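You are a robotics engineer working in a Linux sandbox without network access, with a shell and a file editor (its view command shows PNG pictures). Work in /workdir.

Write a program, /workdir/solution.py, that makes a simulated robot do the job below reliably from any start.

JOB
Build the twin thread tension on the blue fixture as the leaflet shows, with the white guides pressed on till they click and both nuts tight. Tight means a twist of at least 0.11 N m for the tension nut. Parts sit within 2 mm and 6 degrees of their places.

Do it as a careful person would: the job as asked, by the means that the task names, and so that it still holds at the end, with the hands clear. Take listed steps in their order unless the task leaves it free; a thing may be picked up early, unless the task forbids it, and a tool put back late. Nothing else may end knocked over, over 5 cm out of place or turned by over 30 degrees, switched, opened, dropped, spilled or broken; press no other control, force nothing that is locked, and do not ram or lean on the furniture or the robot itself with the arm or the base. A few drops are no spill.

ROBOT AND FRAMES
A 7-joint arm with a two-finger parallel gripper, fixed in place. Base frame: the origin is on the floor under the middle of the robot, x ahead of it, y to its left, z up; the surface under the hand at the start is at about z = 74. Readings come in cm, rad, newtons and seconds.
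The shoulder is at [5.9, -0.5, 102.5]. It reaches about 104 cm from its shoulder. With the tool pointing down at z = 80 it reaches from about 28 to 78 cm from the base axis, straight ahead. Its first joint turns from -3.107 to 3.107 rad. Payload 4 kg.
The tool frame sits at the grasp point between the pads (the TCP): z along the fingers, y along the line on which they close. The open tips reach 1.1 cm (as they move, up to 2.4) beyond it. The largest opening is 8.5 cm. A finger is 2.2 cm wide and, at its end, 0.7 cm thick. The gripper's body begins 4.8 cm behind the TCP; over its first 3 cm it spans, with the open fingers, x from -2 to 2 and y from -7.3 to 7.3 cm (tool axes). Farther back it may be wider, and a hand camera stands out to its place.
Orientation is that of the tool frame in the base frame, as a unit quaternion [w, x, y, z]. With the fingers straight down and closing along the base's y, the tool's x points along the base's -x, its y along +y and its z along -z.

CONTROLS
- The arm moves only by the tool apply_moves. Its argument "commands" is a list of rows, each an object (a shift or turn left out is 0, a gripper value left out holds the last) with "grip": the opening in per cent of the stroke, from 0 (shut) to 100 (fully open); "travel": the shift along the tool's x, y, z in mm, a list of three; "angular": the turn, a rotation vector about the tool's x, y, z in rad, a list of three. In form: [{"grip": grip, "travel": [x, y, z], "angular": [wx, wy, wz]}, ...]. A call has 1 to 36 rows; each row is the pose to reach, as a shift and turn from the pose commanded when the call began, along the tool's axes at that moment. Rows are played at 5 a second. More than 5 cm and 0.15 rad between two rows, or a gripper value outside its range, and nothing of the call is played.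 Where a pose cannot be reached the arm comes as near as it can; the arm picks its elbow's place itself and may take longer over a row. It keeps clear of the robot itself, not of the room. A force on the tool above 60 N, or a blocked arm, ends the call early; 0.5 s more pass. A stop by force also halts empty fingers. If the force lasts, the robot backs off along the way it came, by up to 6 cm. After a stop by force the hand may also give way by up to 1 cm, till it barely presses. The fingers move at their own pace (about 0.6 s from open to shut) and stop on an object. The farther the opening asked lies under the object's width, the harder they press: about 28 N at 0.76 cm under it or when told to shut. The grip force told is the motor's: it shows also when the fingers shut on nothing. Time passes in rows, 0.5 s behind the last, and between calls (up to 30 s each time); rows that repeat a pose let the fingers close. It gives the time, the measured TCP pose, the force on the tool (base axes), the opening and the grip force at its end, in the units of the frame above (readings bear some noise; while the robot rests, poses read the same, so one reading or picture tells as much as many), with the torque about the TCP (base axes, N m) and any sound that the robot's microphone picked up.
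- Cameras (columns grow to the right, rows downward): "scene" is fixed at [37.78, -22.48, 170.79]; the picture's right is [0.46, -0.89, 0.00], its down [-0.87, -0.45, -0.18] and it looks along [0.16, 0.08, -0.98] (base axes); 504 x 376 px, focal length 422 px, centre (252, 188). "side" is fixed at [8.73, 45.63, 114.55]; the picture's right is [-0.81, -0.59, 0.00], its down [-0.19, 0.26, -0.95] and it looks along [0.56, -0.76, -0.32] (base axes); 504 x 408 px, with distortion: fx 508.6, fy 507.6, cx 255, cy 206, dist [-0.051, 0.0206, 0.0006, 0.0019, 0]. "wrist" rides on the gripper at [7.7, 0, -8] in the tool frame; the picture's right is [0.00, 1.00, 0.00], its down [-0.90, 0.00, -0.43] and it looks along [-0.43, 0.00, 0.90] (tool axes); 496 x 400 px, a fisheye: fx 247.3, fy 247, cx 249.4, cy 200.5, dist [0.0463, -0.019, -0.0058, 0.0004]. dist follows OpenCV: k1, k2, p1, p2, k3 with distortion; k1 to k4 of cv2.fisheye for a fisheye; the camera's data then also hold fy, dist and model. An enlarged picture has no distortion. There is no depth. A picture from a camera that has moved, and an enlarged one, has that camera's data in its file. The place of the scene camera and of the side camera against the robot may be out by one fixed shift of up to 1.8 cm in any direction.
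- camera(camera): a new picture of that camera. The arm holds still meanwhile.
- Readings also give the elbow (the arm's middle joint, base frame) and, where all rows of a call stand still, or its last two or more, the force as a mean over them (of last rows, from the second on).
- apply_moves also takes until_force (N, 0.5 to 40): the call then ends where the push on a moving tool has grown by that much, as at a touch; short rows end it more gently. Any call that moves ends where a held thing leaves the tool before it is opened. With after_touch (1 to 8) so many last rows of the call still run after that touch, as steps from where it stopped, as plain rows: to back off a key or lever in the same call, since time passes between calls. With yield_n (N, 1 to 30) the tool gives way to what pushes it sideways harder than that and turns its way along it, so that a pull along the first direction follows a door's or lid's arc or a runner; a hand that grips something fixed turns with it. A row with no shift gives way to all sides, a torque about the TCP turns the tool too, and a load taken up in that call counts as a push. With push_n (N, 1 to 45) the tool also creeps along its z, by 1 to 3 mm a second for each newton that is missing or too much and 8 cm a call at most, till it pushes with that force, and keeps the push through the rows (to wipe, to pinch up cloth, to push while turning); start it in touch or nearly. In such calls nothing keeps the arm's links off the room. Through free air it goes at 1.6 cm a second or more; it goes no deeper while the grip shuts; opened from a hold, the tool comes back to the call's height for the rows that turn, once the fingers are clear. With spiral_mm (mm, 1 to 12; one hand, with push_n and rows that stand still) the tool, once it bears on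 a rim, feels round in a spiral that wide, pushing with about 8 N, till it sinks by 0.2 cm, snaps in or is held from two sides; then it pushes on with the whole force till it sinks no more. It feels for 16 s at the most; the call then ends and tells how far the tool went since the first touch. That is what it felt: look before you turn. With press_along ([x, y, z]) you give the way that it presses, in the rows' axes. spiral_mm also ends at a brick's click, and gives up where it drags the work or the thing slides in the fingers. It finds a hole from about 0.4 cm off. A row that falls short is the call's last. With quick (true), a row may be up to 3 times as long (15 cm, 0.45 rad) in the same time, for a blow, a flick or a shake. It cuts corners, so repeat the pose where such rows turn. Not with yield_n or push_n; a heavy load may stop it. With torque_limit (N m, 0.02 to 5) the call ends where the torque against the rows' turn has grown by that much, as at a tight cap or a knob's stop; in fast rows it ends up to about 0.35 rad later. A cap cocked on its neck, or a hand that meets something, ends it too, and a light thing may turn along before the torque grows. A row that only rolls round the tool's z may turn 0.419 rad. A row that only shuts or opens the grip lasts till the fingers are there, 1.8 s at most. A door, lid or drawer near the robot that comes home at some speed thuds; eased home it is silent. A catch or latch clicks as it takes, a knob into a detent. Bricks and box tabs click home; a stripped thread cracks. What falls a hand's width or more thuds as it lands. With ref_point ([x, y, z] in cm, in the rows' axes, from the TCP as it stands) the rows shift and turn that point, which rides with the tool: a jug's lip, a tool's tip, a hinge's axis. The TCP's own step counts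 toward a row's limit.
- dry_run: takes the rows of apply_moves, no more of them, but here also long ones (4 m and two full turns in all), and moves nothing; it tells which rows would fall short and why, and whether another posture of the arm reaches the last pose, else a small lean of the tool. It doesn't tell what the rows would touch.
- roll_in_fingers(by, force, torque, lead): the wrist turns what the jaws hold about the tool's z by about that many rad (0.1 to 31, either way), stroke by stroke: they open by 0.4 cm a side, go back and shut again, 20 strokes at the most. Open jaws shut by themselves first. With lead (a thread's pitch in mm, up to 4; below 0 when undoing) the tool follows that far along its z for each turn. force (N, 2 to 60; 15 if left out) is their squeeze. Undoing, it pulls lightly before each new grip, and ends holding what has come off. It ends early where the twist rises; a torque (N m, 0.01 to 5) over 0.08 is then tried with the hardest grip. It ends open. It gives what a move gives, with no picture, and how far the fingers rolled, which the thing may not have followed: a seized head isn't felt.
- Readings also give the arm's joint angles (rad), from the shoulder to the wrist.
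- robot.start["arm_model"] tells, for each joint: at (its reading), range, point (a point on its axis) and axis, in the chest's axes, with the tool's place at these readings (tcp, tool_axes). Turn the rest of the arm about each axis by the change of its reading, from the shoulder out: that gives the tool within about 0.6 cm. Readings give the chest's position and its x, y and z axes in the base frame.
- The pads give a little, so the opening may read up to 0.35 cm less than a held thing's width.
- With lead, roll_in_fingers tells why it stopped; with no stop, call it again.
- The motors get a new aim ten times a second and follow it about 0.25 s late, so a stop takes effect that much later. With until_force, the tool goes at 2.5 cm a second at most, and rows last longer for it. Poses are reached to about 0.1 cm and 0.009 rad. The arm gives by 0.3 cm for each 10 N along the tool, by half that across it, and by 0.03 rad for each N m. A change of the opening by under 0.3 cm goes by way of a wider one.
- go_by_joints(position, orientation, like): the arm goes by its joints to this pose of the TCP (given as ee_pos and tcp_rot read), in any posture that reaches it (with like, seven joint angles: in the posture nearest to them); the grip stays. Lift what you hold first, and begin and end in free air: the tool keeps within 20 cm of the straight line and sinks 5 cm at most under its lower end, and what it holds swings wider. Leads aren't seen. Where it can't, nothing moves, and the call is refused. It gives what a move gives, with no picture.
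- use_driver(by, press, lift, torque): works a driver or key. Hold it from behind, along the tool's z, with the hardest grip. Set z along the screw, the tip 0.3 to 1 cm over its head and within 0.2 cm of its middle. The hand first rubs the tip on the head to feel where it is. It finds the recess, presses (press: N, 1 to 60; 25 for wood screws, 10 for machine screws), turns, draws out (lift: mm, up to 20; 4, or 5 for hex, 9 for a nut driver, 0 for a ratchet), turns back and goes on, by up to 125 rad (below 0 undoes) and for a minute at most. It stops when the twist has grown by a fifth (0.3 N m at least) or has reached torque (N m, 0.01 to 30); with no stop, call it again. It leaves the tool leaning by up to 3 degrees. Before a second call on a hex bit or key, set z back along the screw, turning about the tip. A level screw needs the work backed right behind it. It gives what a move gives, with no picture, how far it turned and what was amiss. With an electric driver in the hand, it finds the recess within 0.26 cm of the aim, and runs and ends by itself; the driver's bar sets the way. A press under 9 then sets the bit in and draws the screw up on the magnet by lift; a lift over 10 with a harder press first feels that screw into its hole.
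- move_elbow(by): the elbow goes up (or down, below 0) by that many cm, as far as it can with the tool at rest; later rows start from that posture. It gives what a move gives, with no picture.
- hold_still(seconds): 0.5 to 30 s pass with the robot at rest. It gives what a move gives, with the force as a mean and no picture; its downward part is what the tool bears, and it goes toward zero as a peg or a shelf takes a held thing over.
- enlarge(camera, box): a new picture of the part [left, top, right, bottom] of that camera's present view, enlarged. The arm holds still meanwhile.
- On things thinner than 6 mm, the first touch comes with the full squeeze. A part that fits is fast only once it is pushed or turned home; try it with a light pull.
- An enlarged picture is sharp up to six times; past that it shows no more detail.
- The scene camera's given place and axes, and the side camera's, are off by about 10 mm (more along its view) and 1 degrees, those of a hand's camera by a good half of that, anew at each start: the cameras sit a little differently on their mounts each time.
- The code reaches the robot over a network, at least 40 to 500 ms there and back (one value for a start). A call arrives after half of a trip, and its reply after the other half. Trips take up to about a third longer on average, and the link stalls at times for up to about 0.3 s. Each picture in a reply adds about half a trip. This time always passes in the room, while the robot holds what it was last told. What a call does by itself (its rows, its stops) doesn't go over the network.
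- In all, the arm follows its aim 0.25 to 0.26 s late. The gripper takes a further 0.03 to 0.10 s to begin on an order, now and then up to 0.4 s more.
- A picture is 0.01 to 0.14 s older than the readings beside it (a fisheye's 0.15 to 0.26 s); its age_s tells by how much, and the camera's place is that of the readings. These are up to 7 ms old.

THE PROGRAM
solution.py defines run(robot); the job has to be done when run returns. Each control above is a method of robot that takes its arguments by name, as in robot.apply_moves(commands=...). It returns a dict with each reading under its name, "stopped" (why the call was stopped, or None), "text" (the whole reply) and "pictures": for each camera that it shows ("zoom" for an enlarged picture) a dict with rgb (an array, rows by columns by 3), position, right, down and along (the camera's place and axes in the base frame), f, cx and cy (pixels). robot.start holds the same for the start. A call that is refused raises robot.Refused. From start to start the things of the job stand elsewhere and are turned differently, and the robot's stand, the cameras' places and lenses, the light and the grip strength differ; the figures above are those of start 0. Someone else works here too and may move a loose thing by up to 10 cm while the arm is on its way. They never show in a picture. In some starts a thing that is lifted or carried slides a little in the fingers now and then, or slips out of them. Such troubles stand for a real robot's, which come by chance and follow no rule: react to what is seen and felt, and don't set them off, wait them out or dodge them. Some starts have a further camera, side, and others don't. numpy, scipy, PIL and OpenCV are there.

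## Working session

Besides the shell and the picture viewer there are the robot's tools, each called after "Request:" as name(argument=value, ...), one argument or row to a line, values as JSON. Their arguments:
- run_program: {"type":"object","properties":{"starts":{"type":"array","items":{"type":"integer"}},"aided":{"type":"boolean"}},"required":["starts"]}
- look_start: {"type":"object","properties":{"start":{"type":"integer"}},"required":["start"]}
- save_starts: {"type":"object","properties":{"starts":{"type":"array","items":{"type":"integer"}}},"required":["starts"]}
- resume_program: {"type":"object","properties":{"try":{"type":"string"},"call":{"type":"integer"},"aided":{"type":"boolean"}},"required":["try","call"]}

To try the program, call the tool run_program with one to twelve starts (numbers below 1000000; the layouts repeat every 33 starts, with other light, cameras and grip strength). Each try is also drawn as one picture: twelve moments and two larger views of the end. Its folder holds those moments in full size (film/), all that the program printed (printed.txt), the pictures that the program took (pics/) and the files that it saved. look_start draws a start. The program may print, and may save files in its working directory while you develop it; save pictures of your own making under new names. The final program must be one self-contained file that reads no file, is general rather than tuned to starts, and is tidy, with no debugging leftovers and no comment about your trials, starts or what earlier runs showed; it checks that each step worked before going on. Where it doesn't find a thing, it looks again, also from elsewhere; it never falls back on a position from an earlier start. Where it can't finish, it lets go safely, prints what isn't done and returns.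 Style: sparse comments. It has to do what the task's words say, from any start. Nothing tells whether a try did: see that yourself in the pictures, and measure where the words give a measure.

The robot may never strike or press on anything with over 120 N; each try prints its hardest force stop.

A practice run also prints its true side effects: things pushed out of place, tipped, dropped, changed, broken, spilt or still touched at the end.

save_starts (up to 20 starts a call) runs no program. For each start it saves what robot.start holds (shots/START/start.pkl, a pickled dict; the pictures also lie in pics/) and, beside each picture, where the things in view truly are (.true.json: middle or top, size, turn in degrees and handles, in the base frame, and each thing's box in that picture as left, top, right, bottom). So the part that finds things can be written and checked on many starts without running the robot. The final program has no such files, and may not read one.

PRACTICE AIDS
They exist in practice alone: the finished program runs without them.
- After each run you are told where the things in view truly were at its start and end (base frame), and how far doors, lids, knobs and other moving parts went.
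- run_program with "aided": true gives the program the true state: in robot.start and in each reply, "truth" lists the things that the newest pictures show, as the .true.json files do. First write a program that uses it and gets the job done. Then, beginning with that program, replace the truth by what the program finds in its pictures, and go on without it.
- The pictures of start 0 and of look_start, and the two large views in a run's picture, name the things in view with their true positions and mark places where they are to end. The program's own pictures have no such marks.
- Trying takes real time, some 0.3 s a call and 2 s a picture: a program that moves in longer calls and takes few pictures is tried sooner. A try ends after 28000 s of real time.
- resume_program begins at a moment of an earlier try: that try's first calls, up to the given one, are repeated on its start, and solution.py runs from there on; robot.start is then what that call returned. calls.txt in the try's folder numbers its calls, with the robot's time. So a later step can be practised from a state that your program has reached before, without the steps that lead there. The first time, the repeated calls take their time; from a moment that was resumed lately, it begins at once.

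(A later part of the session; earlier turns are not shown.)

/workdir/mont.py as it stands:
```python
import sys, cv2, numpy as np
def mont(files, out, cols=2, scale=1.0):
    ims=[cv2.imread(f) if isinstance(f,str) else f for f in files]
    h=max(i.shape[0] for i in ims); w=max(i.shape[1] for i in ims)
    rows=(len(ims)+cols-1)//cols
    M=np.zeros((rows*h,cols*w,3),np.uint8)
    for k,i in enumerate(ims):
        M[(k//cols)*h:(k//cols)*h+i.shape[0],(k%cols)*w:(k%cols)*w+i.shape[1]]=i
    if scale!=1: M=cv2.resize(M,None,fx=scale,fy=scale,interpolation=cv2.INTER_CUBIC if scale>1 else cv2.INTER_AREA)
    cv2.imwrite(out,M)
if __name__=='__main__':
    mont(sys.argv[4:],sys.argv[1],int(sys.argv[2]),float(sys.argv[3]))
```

View /workdir/tmp/a.png

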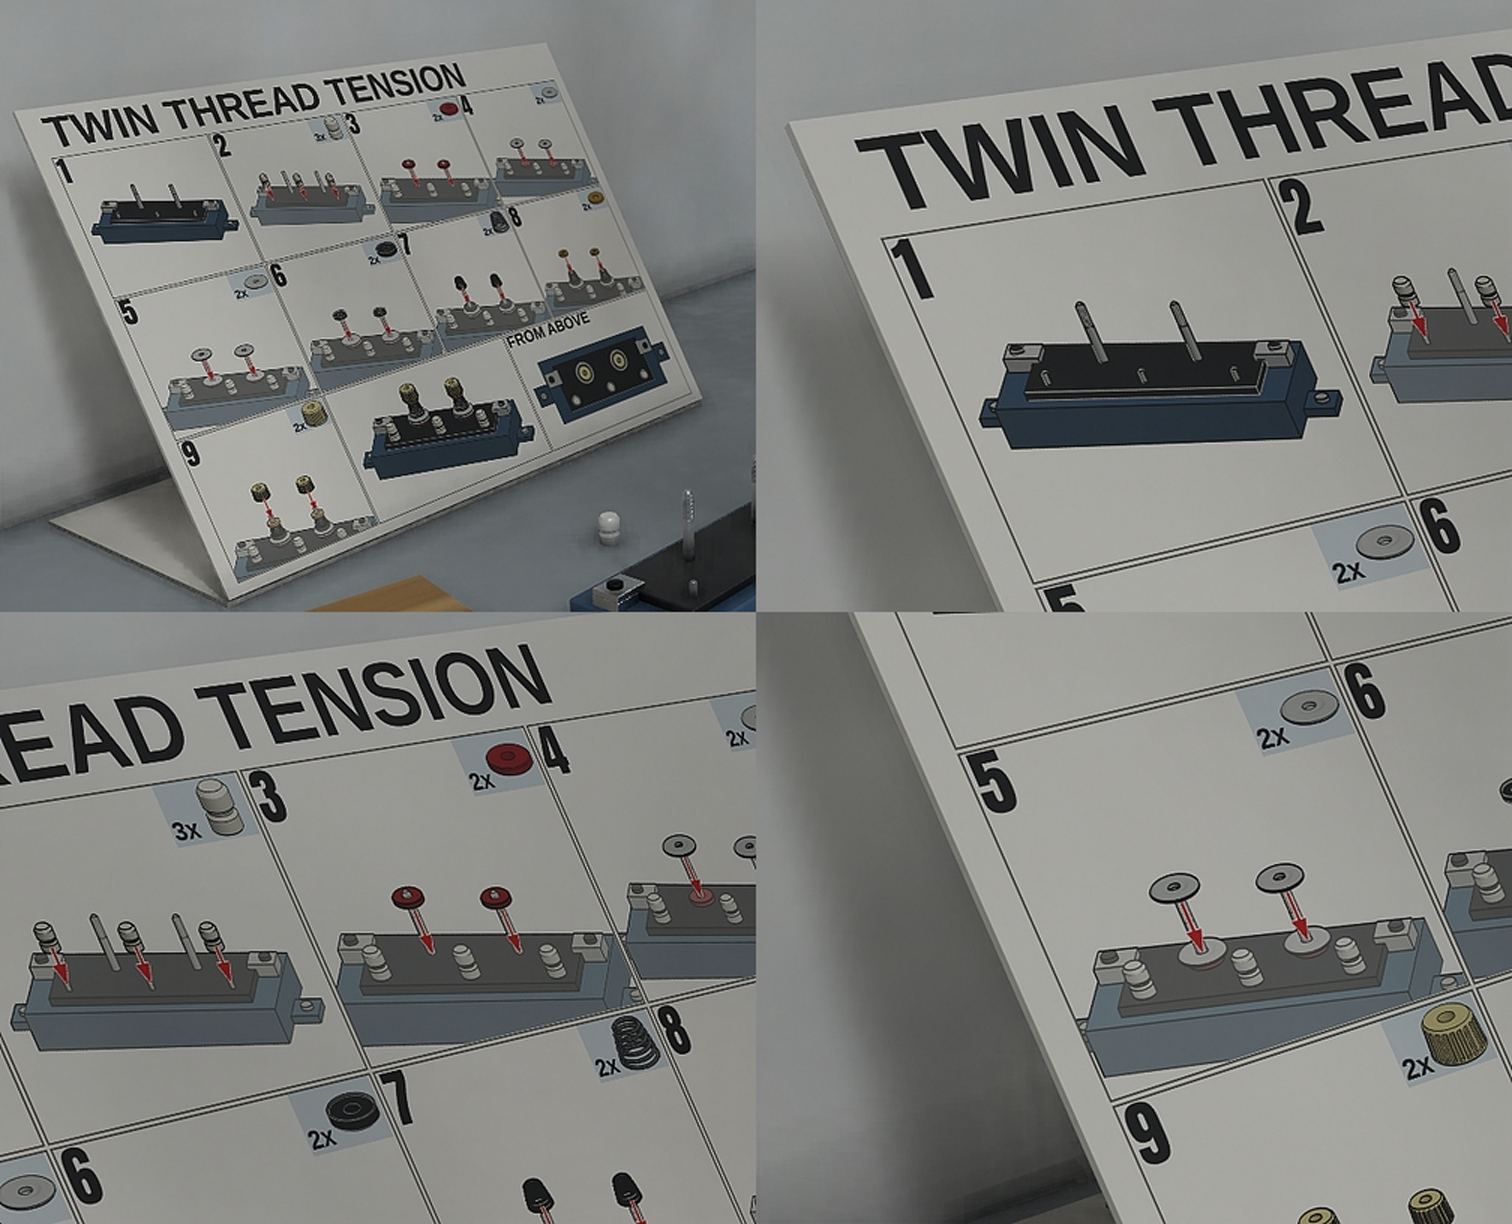

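View /workdir/tmp/b.png

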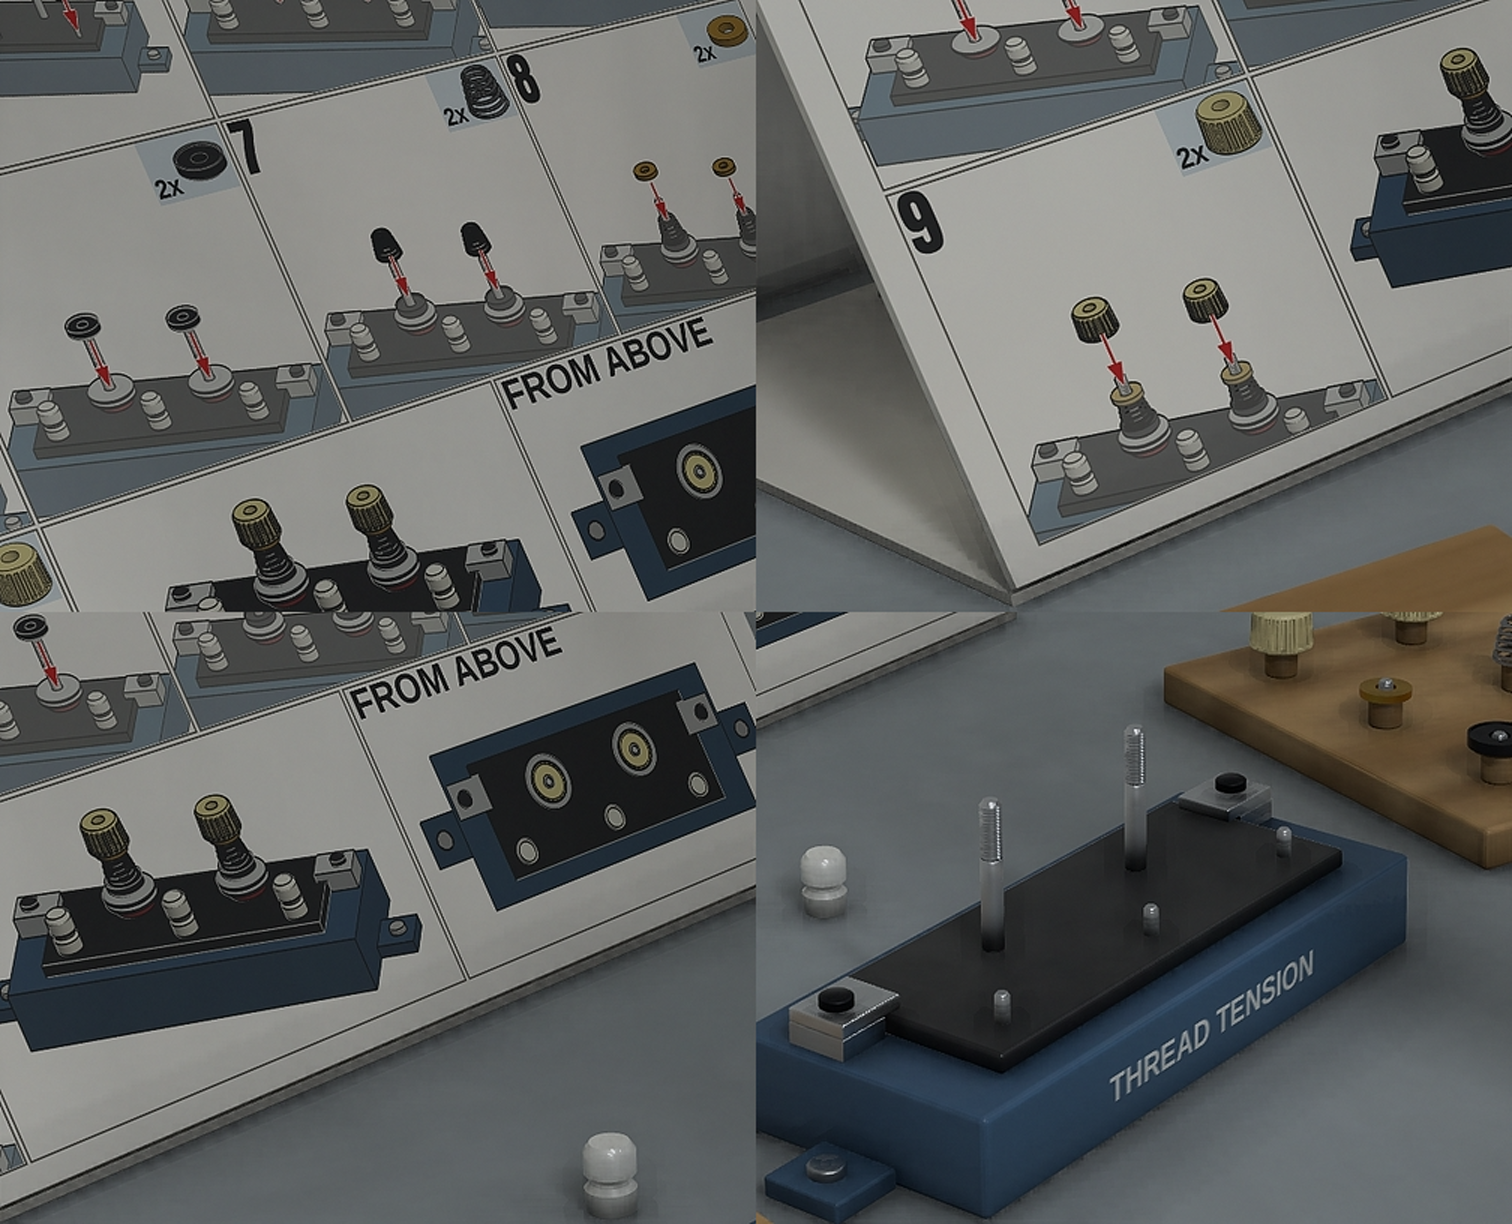

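View /workdir/tmp/c.png

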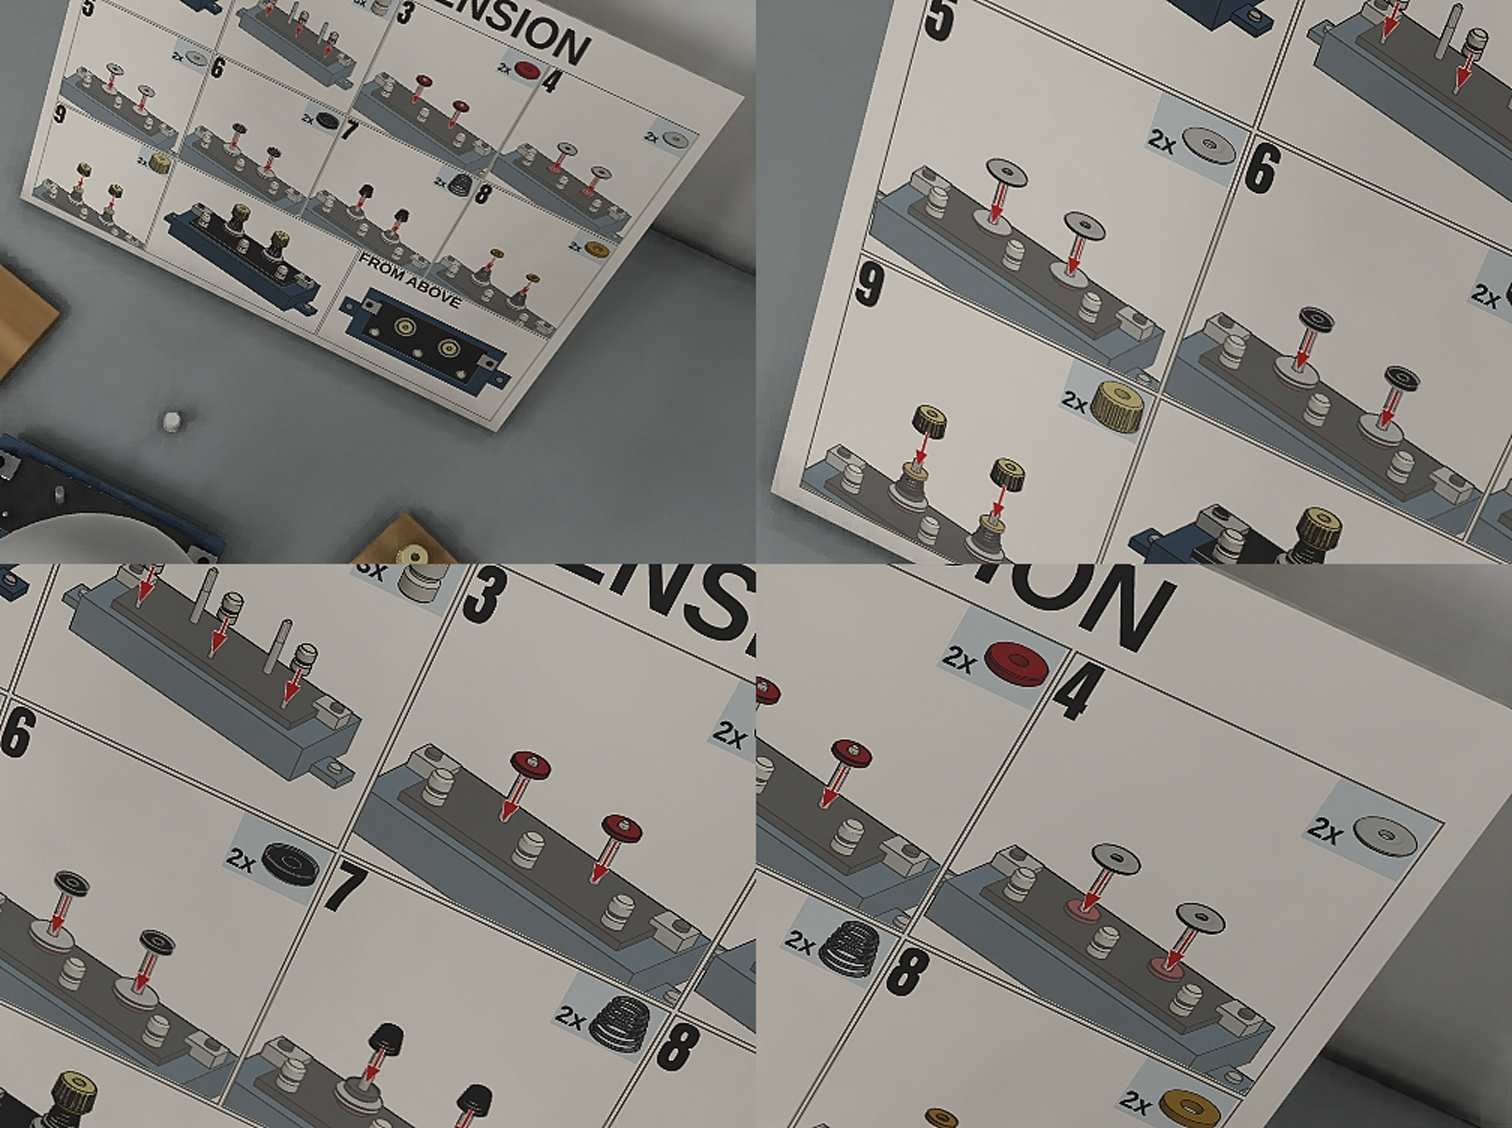

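View /workdir/tmp/d.png

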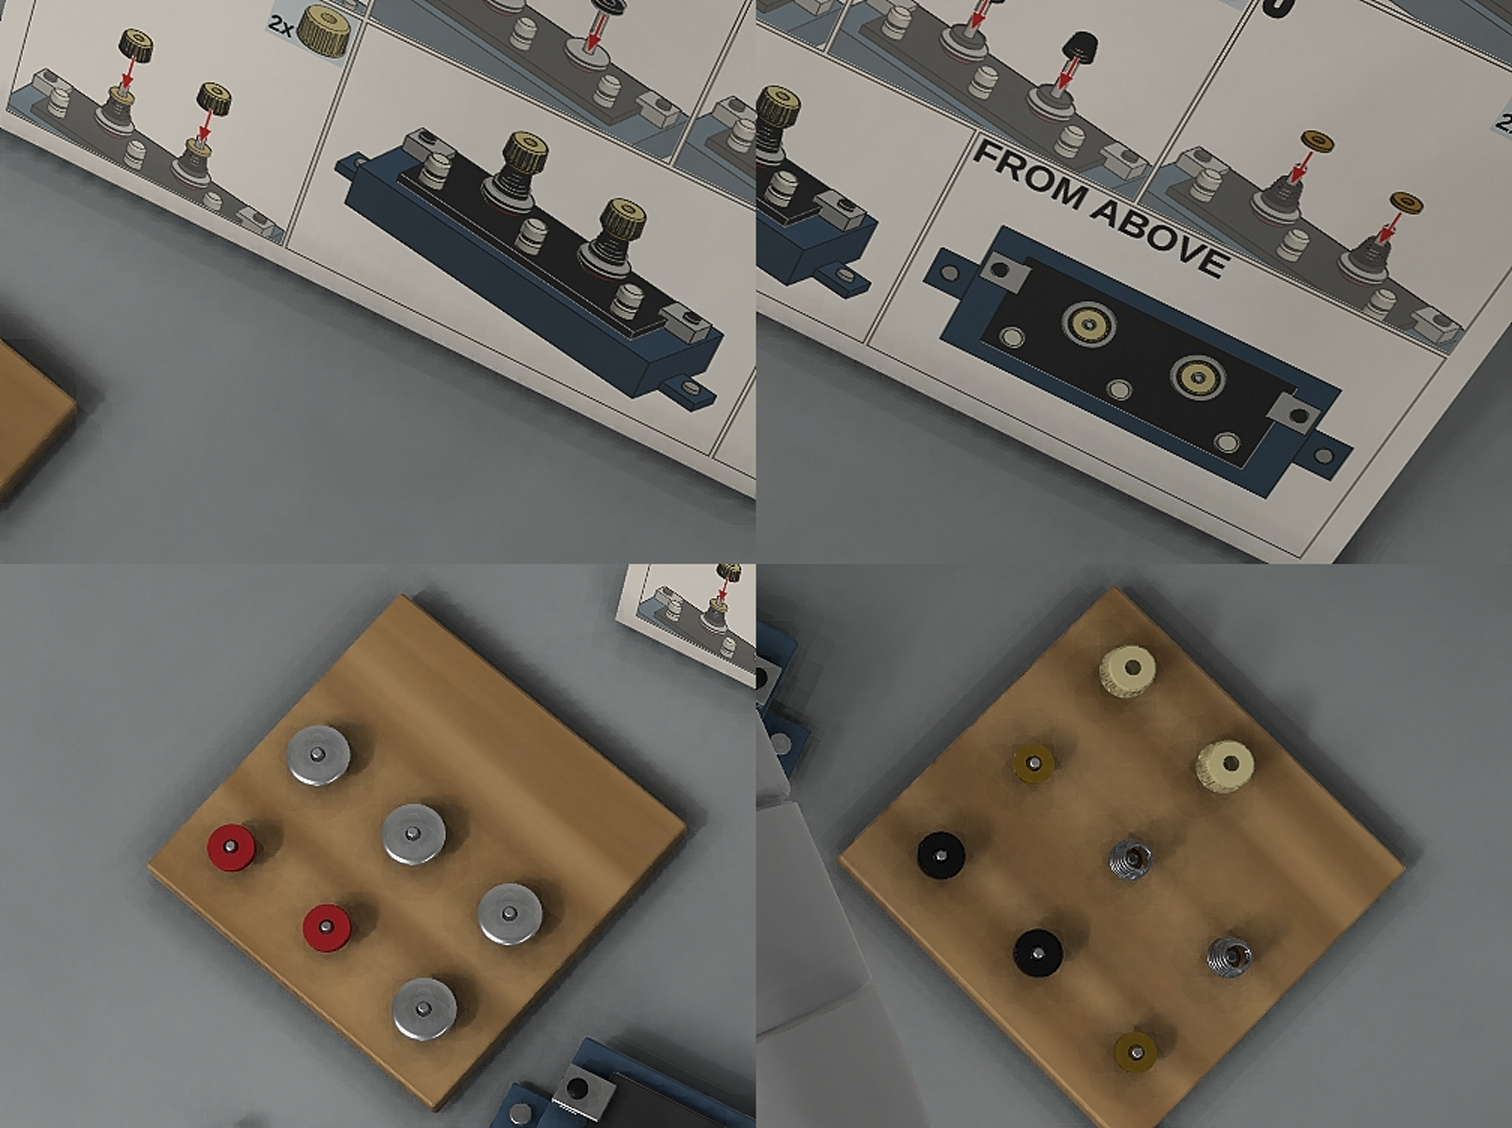

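```bash
cd /workdir; ls shots/*/pics | head -30; python3 mont.py tmp/a.png 3 1 shots/{0,1,2,3,4,5,6,7,8,9,10,11}/pics/000_scene.png; python3 mont.py tmp/b.png 3 1 shots/{0,1,2,3,4,5,6,7,8,9,10,11}/pics/000_wrist.png; python3 - <<'EOF'
import pickle
for i in range(12):
    s=pickle.load(open(f'shots/{i}/start.pkl','rb'))
    print(i,s['ee_pos'],s['tcp_rot'],s['chest position'],s['joint angles'],list(s['pictures']))
    for c,p in s['pictures'].items():
        print('   ',c,p['rgb'].shape,{k:(v.tolist() if hasattr(v,'tolist') else v) for k,v in p.items() if k not in('rgb','right','down')})
EOF
```

```text
shots/0/pics:
000_scene.json
000_scene.png
000_scene.true.json
000_side.json
000_side.png
000_side.true.json
000_wrist.json
000_wrist.png
000_wrist.true.json

shots/1/pics:
000_scene.json
000_scene.png
000_scene.true.json
000_side.json
000_side.png
000_side.true.json
000_wrist.json
000_wrist.png
000_wrist.true.json

shots/10/pics:
000_scene.json
000_scene.png
000_scene.true.json
000_side.json
000_side.png
000_side.true.json
000_wrist.json
0 [40.24, -22.25, 109.21] [0.0, 0.0, 1.0, 0.0] [0.0, 0.01, 102.48] [-0.164, 0.241, 0.548, 1.461, -0.126, 1.475, -2.429] ['scene', 'wrist', 'side']
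    scene (376, 504, 3) {'position': [37.78, -22.48, 170.79], 'along': [0.1636, 0.0848, -0.9829], 'f': 422.4, 'cx': 252.0, 'cy': 188.0, 'age_s': 0.12}
    wrist (400, 496, 3) {'position': [32.56, -22.28, 117.17], 'along': [0.4285, 0.0011, -0.9035], 'f': 247.3, 'cx': 249.4, 'cy': 200.5, 'fy': 247.0, 'dist': [0.0463, -0.019, -0.0058, 0.0004], 'model': 'fisheye', 'age_s': 0.216}
    side (408, 504, 3) {'position': [8.73, 45.63, 114.55], 'along': [0.5595, -0.7647, -0.3197], 'f': 508.6, 'cx': 255.0, 'cy': 206.0, 'fy': 507.6, 'dist': [-0.051, 0.0206, 0.0006, 0.0019, 0.0], 'model': 'radial', 'age_s': 0.111}
1 [45.22, -8.27, 109.48] [0.0, 0.0, 1.0, 0.0] [-0.02, -0.01, 102.48] [0.042, 0.211, 0.325, 1.471, -0.066, 1.471, -2.861] ['scene', 'wrist', 'side']
    scene (376, 504, 3) {'position': [49.68, -34.48, 171.18], 'along': [0.0256, 0.2567, -0.9661], 'f': 431.4, 'cx': 252.0, 'cy': 188.0, 'age_s': 0.085}
    wrist (400, 496, 3) {'position': [37.52, -8.28, 117.43], 'along': [0.4323, 0.0019, -0.9017], 'f': 247.3, 'cx': 249.4, 'cy': 200.5, 'fy': 247.0, 'dist': [0.0463, -0.019, -0.0058, 0.0004], 'model': 'fisheye', 'age_s': 0.233}
    side (408, 504, 3) {'position': [25.37, -82.46, 117.61], 'along': [0.365, 0.8564, -0.3652], 'f': 490.8, 'cx': 255.0, 'cy': 206.0, 'fy': 489.8, 'dist': [-0.051, 0.0206, 0.0006, 0.0019, 0.0], 'model': 'radial', 'age_s': 0.113}
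2 [43.39, 6.27, 111.53] [0.0, 0.0, 1.0, 0.0] [0.02, -0.0, 102.48] [-0.745, 0.476, -1.456, 1.438, 0.475, 1.635, 2.478] ['scene', 'wrist', 'side']
    scene (376, 504, 3) {'position': [40.83, -14.61, 172.45], 'along': [0.2401, 0.0577, -0.969], 'f': 395.3, 'cx': 252.0, 'cy': 188.0, 'age_s': 0.074}
    wrist (400, 496, 3) {'position': [35.69, 6.3, 119.5], 'along': [0.4301, 0.0002, -0.9028], 'f': 247.3, 'cx': 249.4, 'cy': 200.5, 'fy': 247.0, 'dist': [0.0463, -0.019, -0.0058, 0.0004], 'model': 'fisheye', 'age_s': 0.197}
    side (408, 504, 3) {'position': [26.53, 65.46, 110.73], 'along': [0.4411, -0.8495, -0.2893], 'f': 476.7, 'cx': 255.0, 'cy': 206.0, 'fy': 475.7, 'dist': [-0.051, 0.0206, 0.0006, 0.0019, 0.0], 'model': 'radial', 'age_s': 0.066}
3 [30.06, -34.8, 106.76] [0.0, 0.0, 1.0, 0.0] [-0.0, -0.0, 102.48] [-0.929, 0.271, 0.054, 1.47, -0.014, 1.401, -2.159] ['scene', 'wrist', 'side']
    scene (376, 504, 3) {'position': [-5.82, -73.08, 122.61], 'along': [0.6161, 0.6685, -0.4166], 'f': 490.3, 'cx': 252.0, 'cy': 188.0, 'age_s': 0.096}
    wrist (400, 496, 3) {'position': [22.4, -34.82, 114.7], 'along': [0.4303, 0.0001, -0.9027], 'f': 247.3, 'cx': 249.4, 'cy': 200.5, 'fy': 247.0, 'dist': [0.0463, -0.019, -0.0058, 0.0004], 'model': 'fisheye', 'age_s': 0.215}
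    side (408, 504, 3) {'position': [-3.45, 39.38, 117.41], 'along': [0.6245, -0.6993, -0.3477], 'f': 483.4, 'cx': 255.0, 'cy': 206.0, 'fy': 482.4, 'dist': [-0.051, 0.0206, 0.0006, 0.0019, 0.0], 'model': 'radial', 'age_s': 0.103}
4 [38.07, 25.79, 102.18] [0.0, 0.0, 1.0, 0.0] [-0.0, -0.01, 102.46] [0.471, 0.288, -0.269, 1.611, 0.079, 1.255, 2.388] ['scene', 'wrist', 'side']
    scene (376, 504, 3) {'position': [36.2, -11.66, 174.28], 'along': [0.1688, 0.1173, -0.9786], 'f': 427.0, 'cx': 252.0, 'cy': 188.0, 'age_s': 0.12}
    wrist (400, 496, 3) {'position': [30.37, 25.79, 110.15], 'along': [0.4307, 0.0003, -0.9026], 'f': 247.3, 'cx': 249.4, 'cy': 200.5, 'fy': 247.0, 'dist': [0.0463, -0.019, -0.0058, 0.0004], 'model': 'fisheye', 'age_s': 0.239}
    side (408, 504, 3) {'position': [39.12, 72.98, 117.78], 'along': [0.1401, -0.9132, -0.3827], 'f': 462.9, 'cx': 255.0, 'cy': 206.0, 'fy': 462.0, 'dist': [-0.051, 0.0206, 0.0006, 0.0019, 0.0], 'model': 'radial', 'age_s': 0.11}
5 [47.45, 26.48, 103.72] [0.0, 0.0, 1.0, 0.0] [0.01, 0.02, 102.47] [0.347, 0.478, -0.365, 1.293, 0.168, 1.398, 2.44] ['scene', 'wrist', 'side']
    scene (376, 504, 3) {'position': [10.11, -64.18, 135.79], 'along': [0.5205, 0.6263, -0.5804], 'f': 497.1, 'cx': 252.0, 'cy': 188.0, 'age_s': 0.02}
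    wrist (400, 496, 3) {'position': [39.8, 26.48, 111.7], 'along': [0.4305, -0.0018, -0.9026], 'f': 247.3, 'cx': 249.4, 'cy': 200.5, 'fy': 247.0, 'dist': [0.0463, -0.019, -0.0058, 0.0004], 'model': 'fisheye', 'age_s': 0.221}
    side (408, 504, 3) {'position': [17.4, 62.8, 106.88], 'along': [0.4563, -0.8559, -0.2433], 'f': 482.5, 'cx': 255.0, 'cy': 206.0, 'fy': 481.5, 'dist': [-0.051, 0.0206, 0.0006, 0.0019, 0.0], 'model': 'radial', 'age_s': 0.047}
6 [45.77, 4.52, 108.48] [0.0, 0.001, 1.0, 0.0] [-0.02, -0.01, 102.48] [-0.737, 0.663, -1.59, 1.464, 0.667, 1.665, 2.356] ['scene', 'wrist', 'side']
    scene (376, 504, 3) {'position': [41.33, -16.29, 172.67], 'along': [0.1591, 0.0307, -0.9868], 'f': 457.8, 'cx': 252.0, 'cy': 188.0, 'age_s': 0.043}
    wrist (400, 496, 3) {'position': [38.1, 4.53, 116.43], 'along': [0.4303, -0.0006, -0.9026], 'f': 247.3, 'cx': 249.4, 'cy': 200.5, 'fy': 247.0, 'dist': [0.0463, -0.019, -0.0058, 0.0004], 'model': 'fisheye', 'age_s': 0.198}
    side (408, 504, 3) {'position': [11.59, 50.38, 115.19], 'along': [0.533, -0.76, -0.3719], 'f': 515.0, 'cx': 255.0, 'cy': 206.0, 'fy': 514.0, 'dist': [-0.051, 0.0206, 0.0006, 0.0019, 0.0], 'model': 'radial', 'age_s': 0.02}
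7 [50.58, -17.2, 104.32] [0.001, 0.0, 1.0, 0.0] [0.01, -0.01, 102.48] [0.075, 0.463, 0.721, 1.361, -0.302, 1.426, -2.506] ['scene', 'wrist', 'side']
    scene (376, 504, 3) {'position': [6.4, -99.82, 161.19], 'along': [0.3825, 0.6688, -0.6375], 'f': 516.5, 'cx': 252.0, 'cy': 188.0, 'age_s': 0.037}
    wrist (400, 496, 3) {'position': [42.88, -17.19, 112.27], 'along': [0.432, 0.0009, -0.9018], 'f': 247.3, 'cx': 249.4, 'cy': 200.5, 'fy': 247.0, 'dist': [0.0463, -0.019, -0.0058, 0.0004], 'model': 'fisheye', 'age_s': 0.191}
    side (408, 504, 3) {'position': [3.93, 41.26, 123.7], 'along': [0.6246, -0.6395, -0.4482], 'f': 521.9, 'cx': 255.0, 'cy': 206.0, 'fy': 520.9, 'dist': [-0.051, 0.0206, 0.0006, 0.0019, 0.0], 'model': 'radial', 'age_s': 0.038}
8 [39.59, 23.38, 111.8] [0.0, 0.0, 1.0, 0.0] [0.01, 0.01, 102.48] [0.459, 0.236, -0.195, 1.361, 0.045, 1.548, 2.492] ['scene', 'wrist', 'side']
    scene (376, 504, 3) {'position': [39.51, -80.55, 109.36], 'along': [0.1327, 0.951, -0.2793], 'f': 465.4, 'cx': 252.0, 'cy': 188.0, 'age_s': 0.086}
    wrist (400, 496, 3) {'position': [31.92, 23.37, 119.76], 'along': [0.4295, -0.0019, -0.903], 'f': 247.3, 'cx': 249.4, 'cy': 200.5, 'fy': 247.0, 'dist': [0.0463, -0.019, -0.0058, 0.0004], 'model': 'fisheye', 'age_s': 0.233}
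    side (408, 504, 3) {'position': [1.88, 65.59, 109.47], 'along': [0.608, -0.7553, -0.2448], 'f': 477.5, 'cx': 255.0, 'cy': 206.0, 'fy': 476.5, 'dist': [-0.051, 0.0206, 0.0006, 0.0019, 0.0], 'model': 'radial', 'age_s': 0.071}
9 [44.82, -5.38, 107.49] [0.001, 0.001, 1.0, 0.0] [-0.01, 0.0, 102.49] [2.051, -0.723, 1.395, 1.573, 0.716, 1.684, 2.525] ['scene', 'wrist', 'side']
    scene (376, 504, 3) {'position': [61.46, -17.52, 176.47], 'along': [-0.0929, 0.1828, -0.9787], 'f': 442.8, 'cx': 252.0, 'cy': 188.0, 'age_s': 0.111}
    wrist (400, 496, 3) {'position': [37.14, -5.36, 115.46], 'along': [0.4306, -0.0005, -0.9025], 'f': 247.3, 'cx': 249.4, 'cy': 200.5, 'fy': 247.0, 'dist': [0.0463, -0.019, -0.0058, 0.0004], 'model': 'fisheye', 'age_s': 0.221}
    side (408, 504, 3) {'position': [25.89, 74.05, 115.52], 'along': [0.3938, -0.8656, -0.3093], 'f': 465.7, 'cx': 255.0, 'cy': 206.0, 'fy': 464.7, 'dist': [-0.051, 0.0206, 0.0006, 0.0019, 0.0], 'model': 'radial', 'age_s': 0.084}
10 [51.98, -15.89, 102.22] [0.001, 0.0, 1.0, 0.0] [-0.01, 0.01, 102.47] [0.117, 0.503, 0.744, 1.382, -0.339, 1.386, -2.515] ['scene', 'wrist', 'side']
    scene (376, 504, 3) {'position': [75.28, -23.29, 166.36], 'along': [-0.3194, 0.1635, -0.9334], 'f': 380.8, 'cx': 252.0, 'cy': 188.0, 'age_s': 0.033}
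    wrist (400, 496, 3) {'position': [44.28, -15.88, 110.17], 'along': [0.4304, -0.0001, -0.9026], 'f': 247.3, 'cx': 249.4, 'cy': 200.5, 'fy': 247.0, 'dist': [0.0463, -0.019, -0.0058, 0.0004], 'model': 'fisheye', 'age_s': 0.19}
    side (408, 504, 3) {'position': [32.33, -80.74, 114.42], 'along': [0.263, 0.8894, -0.3739], 'f': 502.7, 'cx': 255.0, 'cy': 206.0, 'fy': 501.7, 'dist': [-0.051, 0.0206, 0.0006, 0.0019, 0.0], 'model': 'radial', 'age_s': 0.045}
11 [34.74, -30.14, 102.05] [0.0, 0.0, 1.0, 0.0] [-0.01, -0.0, 102.51] [-0.81, 0.284, 0.003, 1.606, -0.002, 1.251, -2.328] ['scene', 'wrist', 'side']
    scene (376, 504, 3) {'position': [28.9, -10.6, 173.01], 'along': [0.2225, -0.0206, -0.9747], 'f': 469.8, 'cx': 252.0, 'cy': 188.0, 'age_s': 0.045}
    wrist (400, 496, 3) {'position': [27.07, -30.11, 110.02], 'along': [0.4309, 0.0003, -0.9024], 'f': 247.3, 'cx': 249.4, 'cy': 200.5, 'fy': 247.0, 'dist': [0.0463, -0.019, -0.0058, 0.0004], 'model': 'fisheye', 'age_s': 0.232}
    side (408, 504, 3) {'position': [15.77, 56.35, 121.04], 'along': [0.4479, -0.7927, -0.4134], 'f': 468.6, 'cx': 255.0, 'cy': 206.0, 'fy': 467.6, 'dist': [-0.051, 0.0206, 0.0006, 0.0019, 0.0], 'model': 'radial', 'age_s': 0.043}
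```

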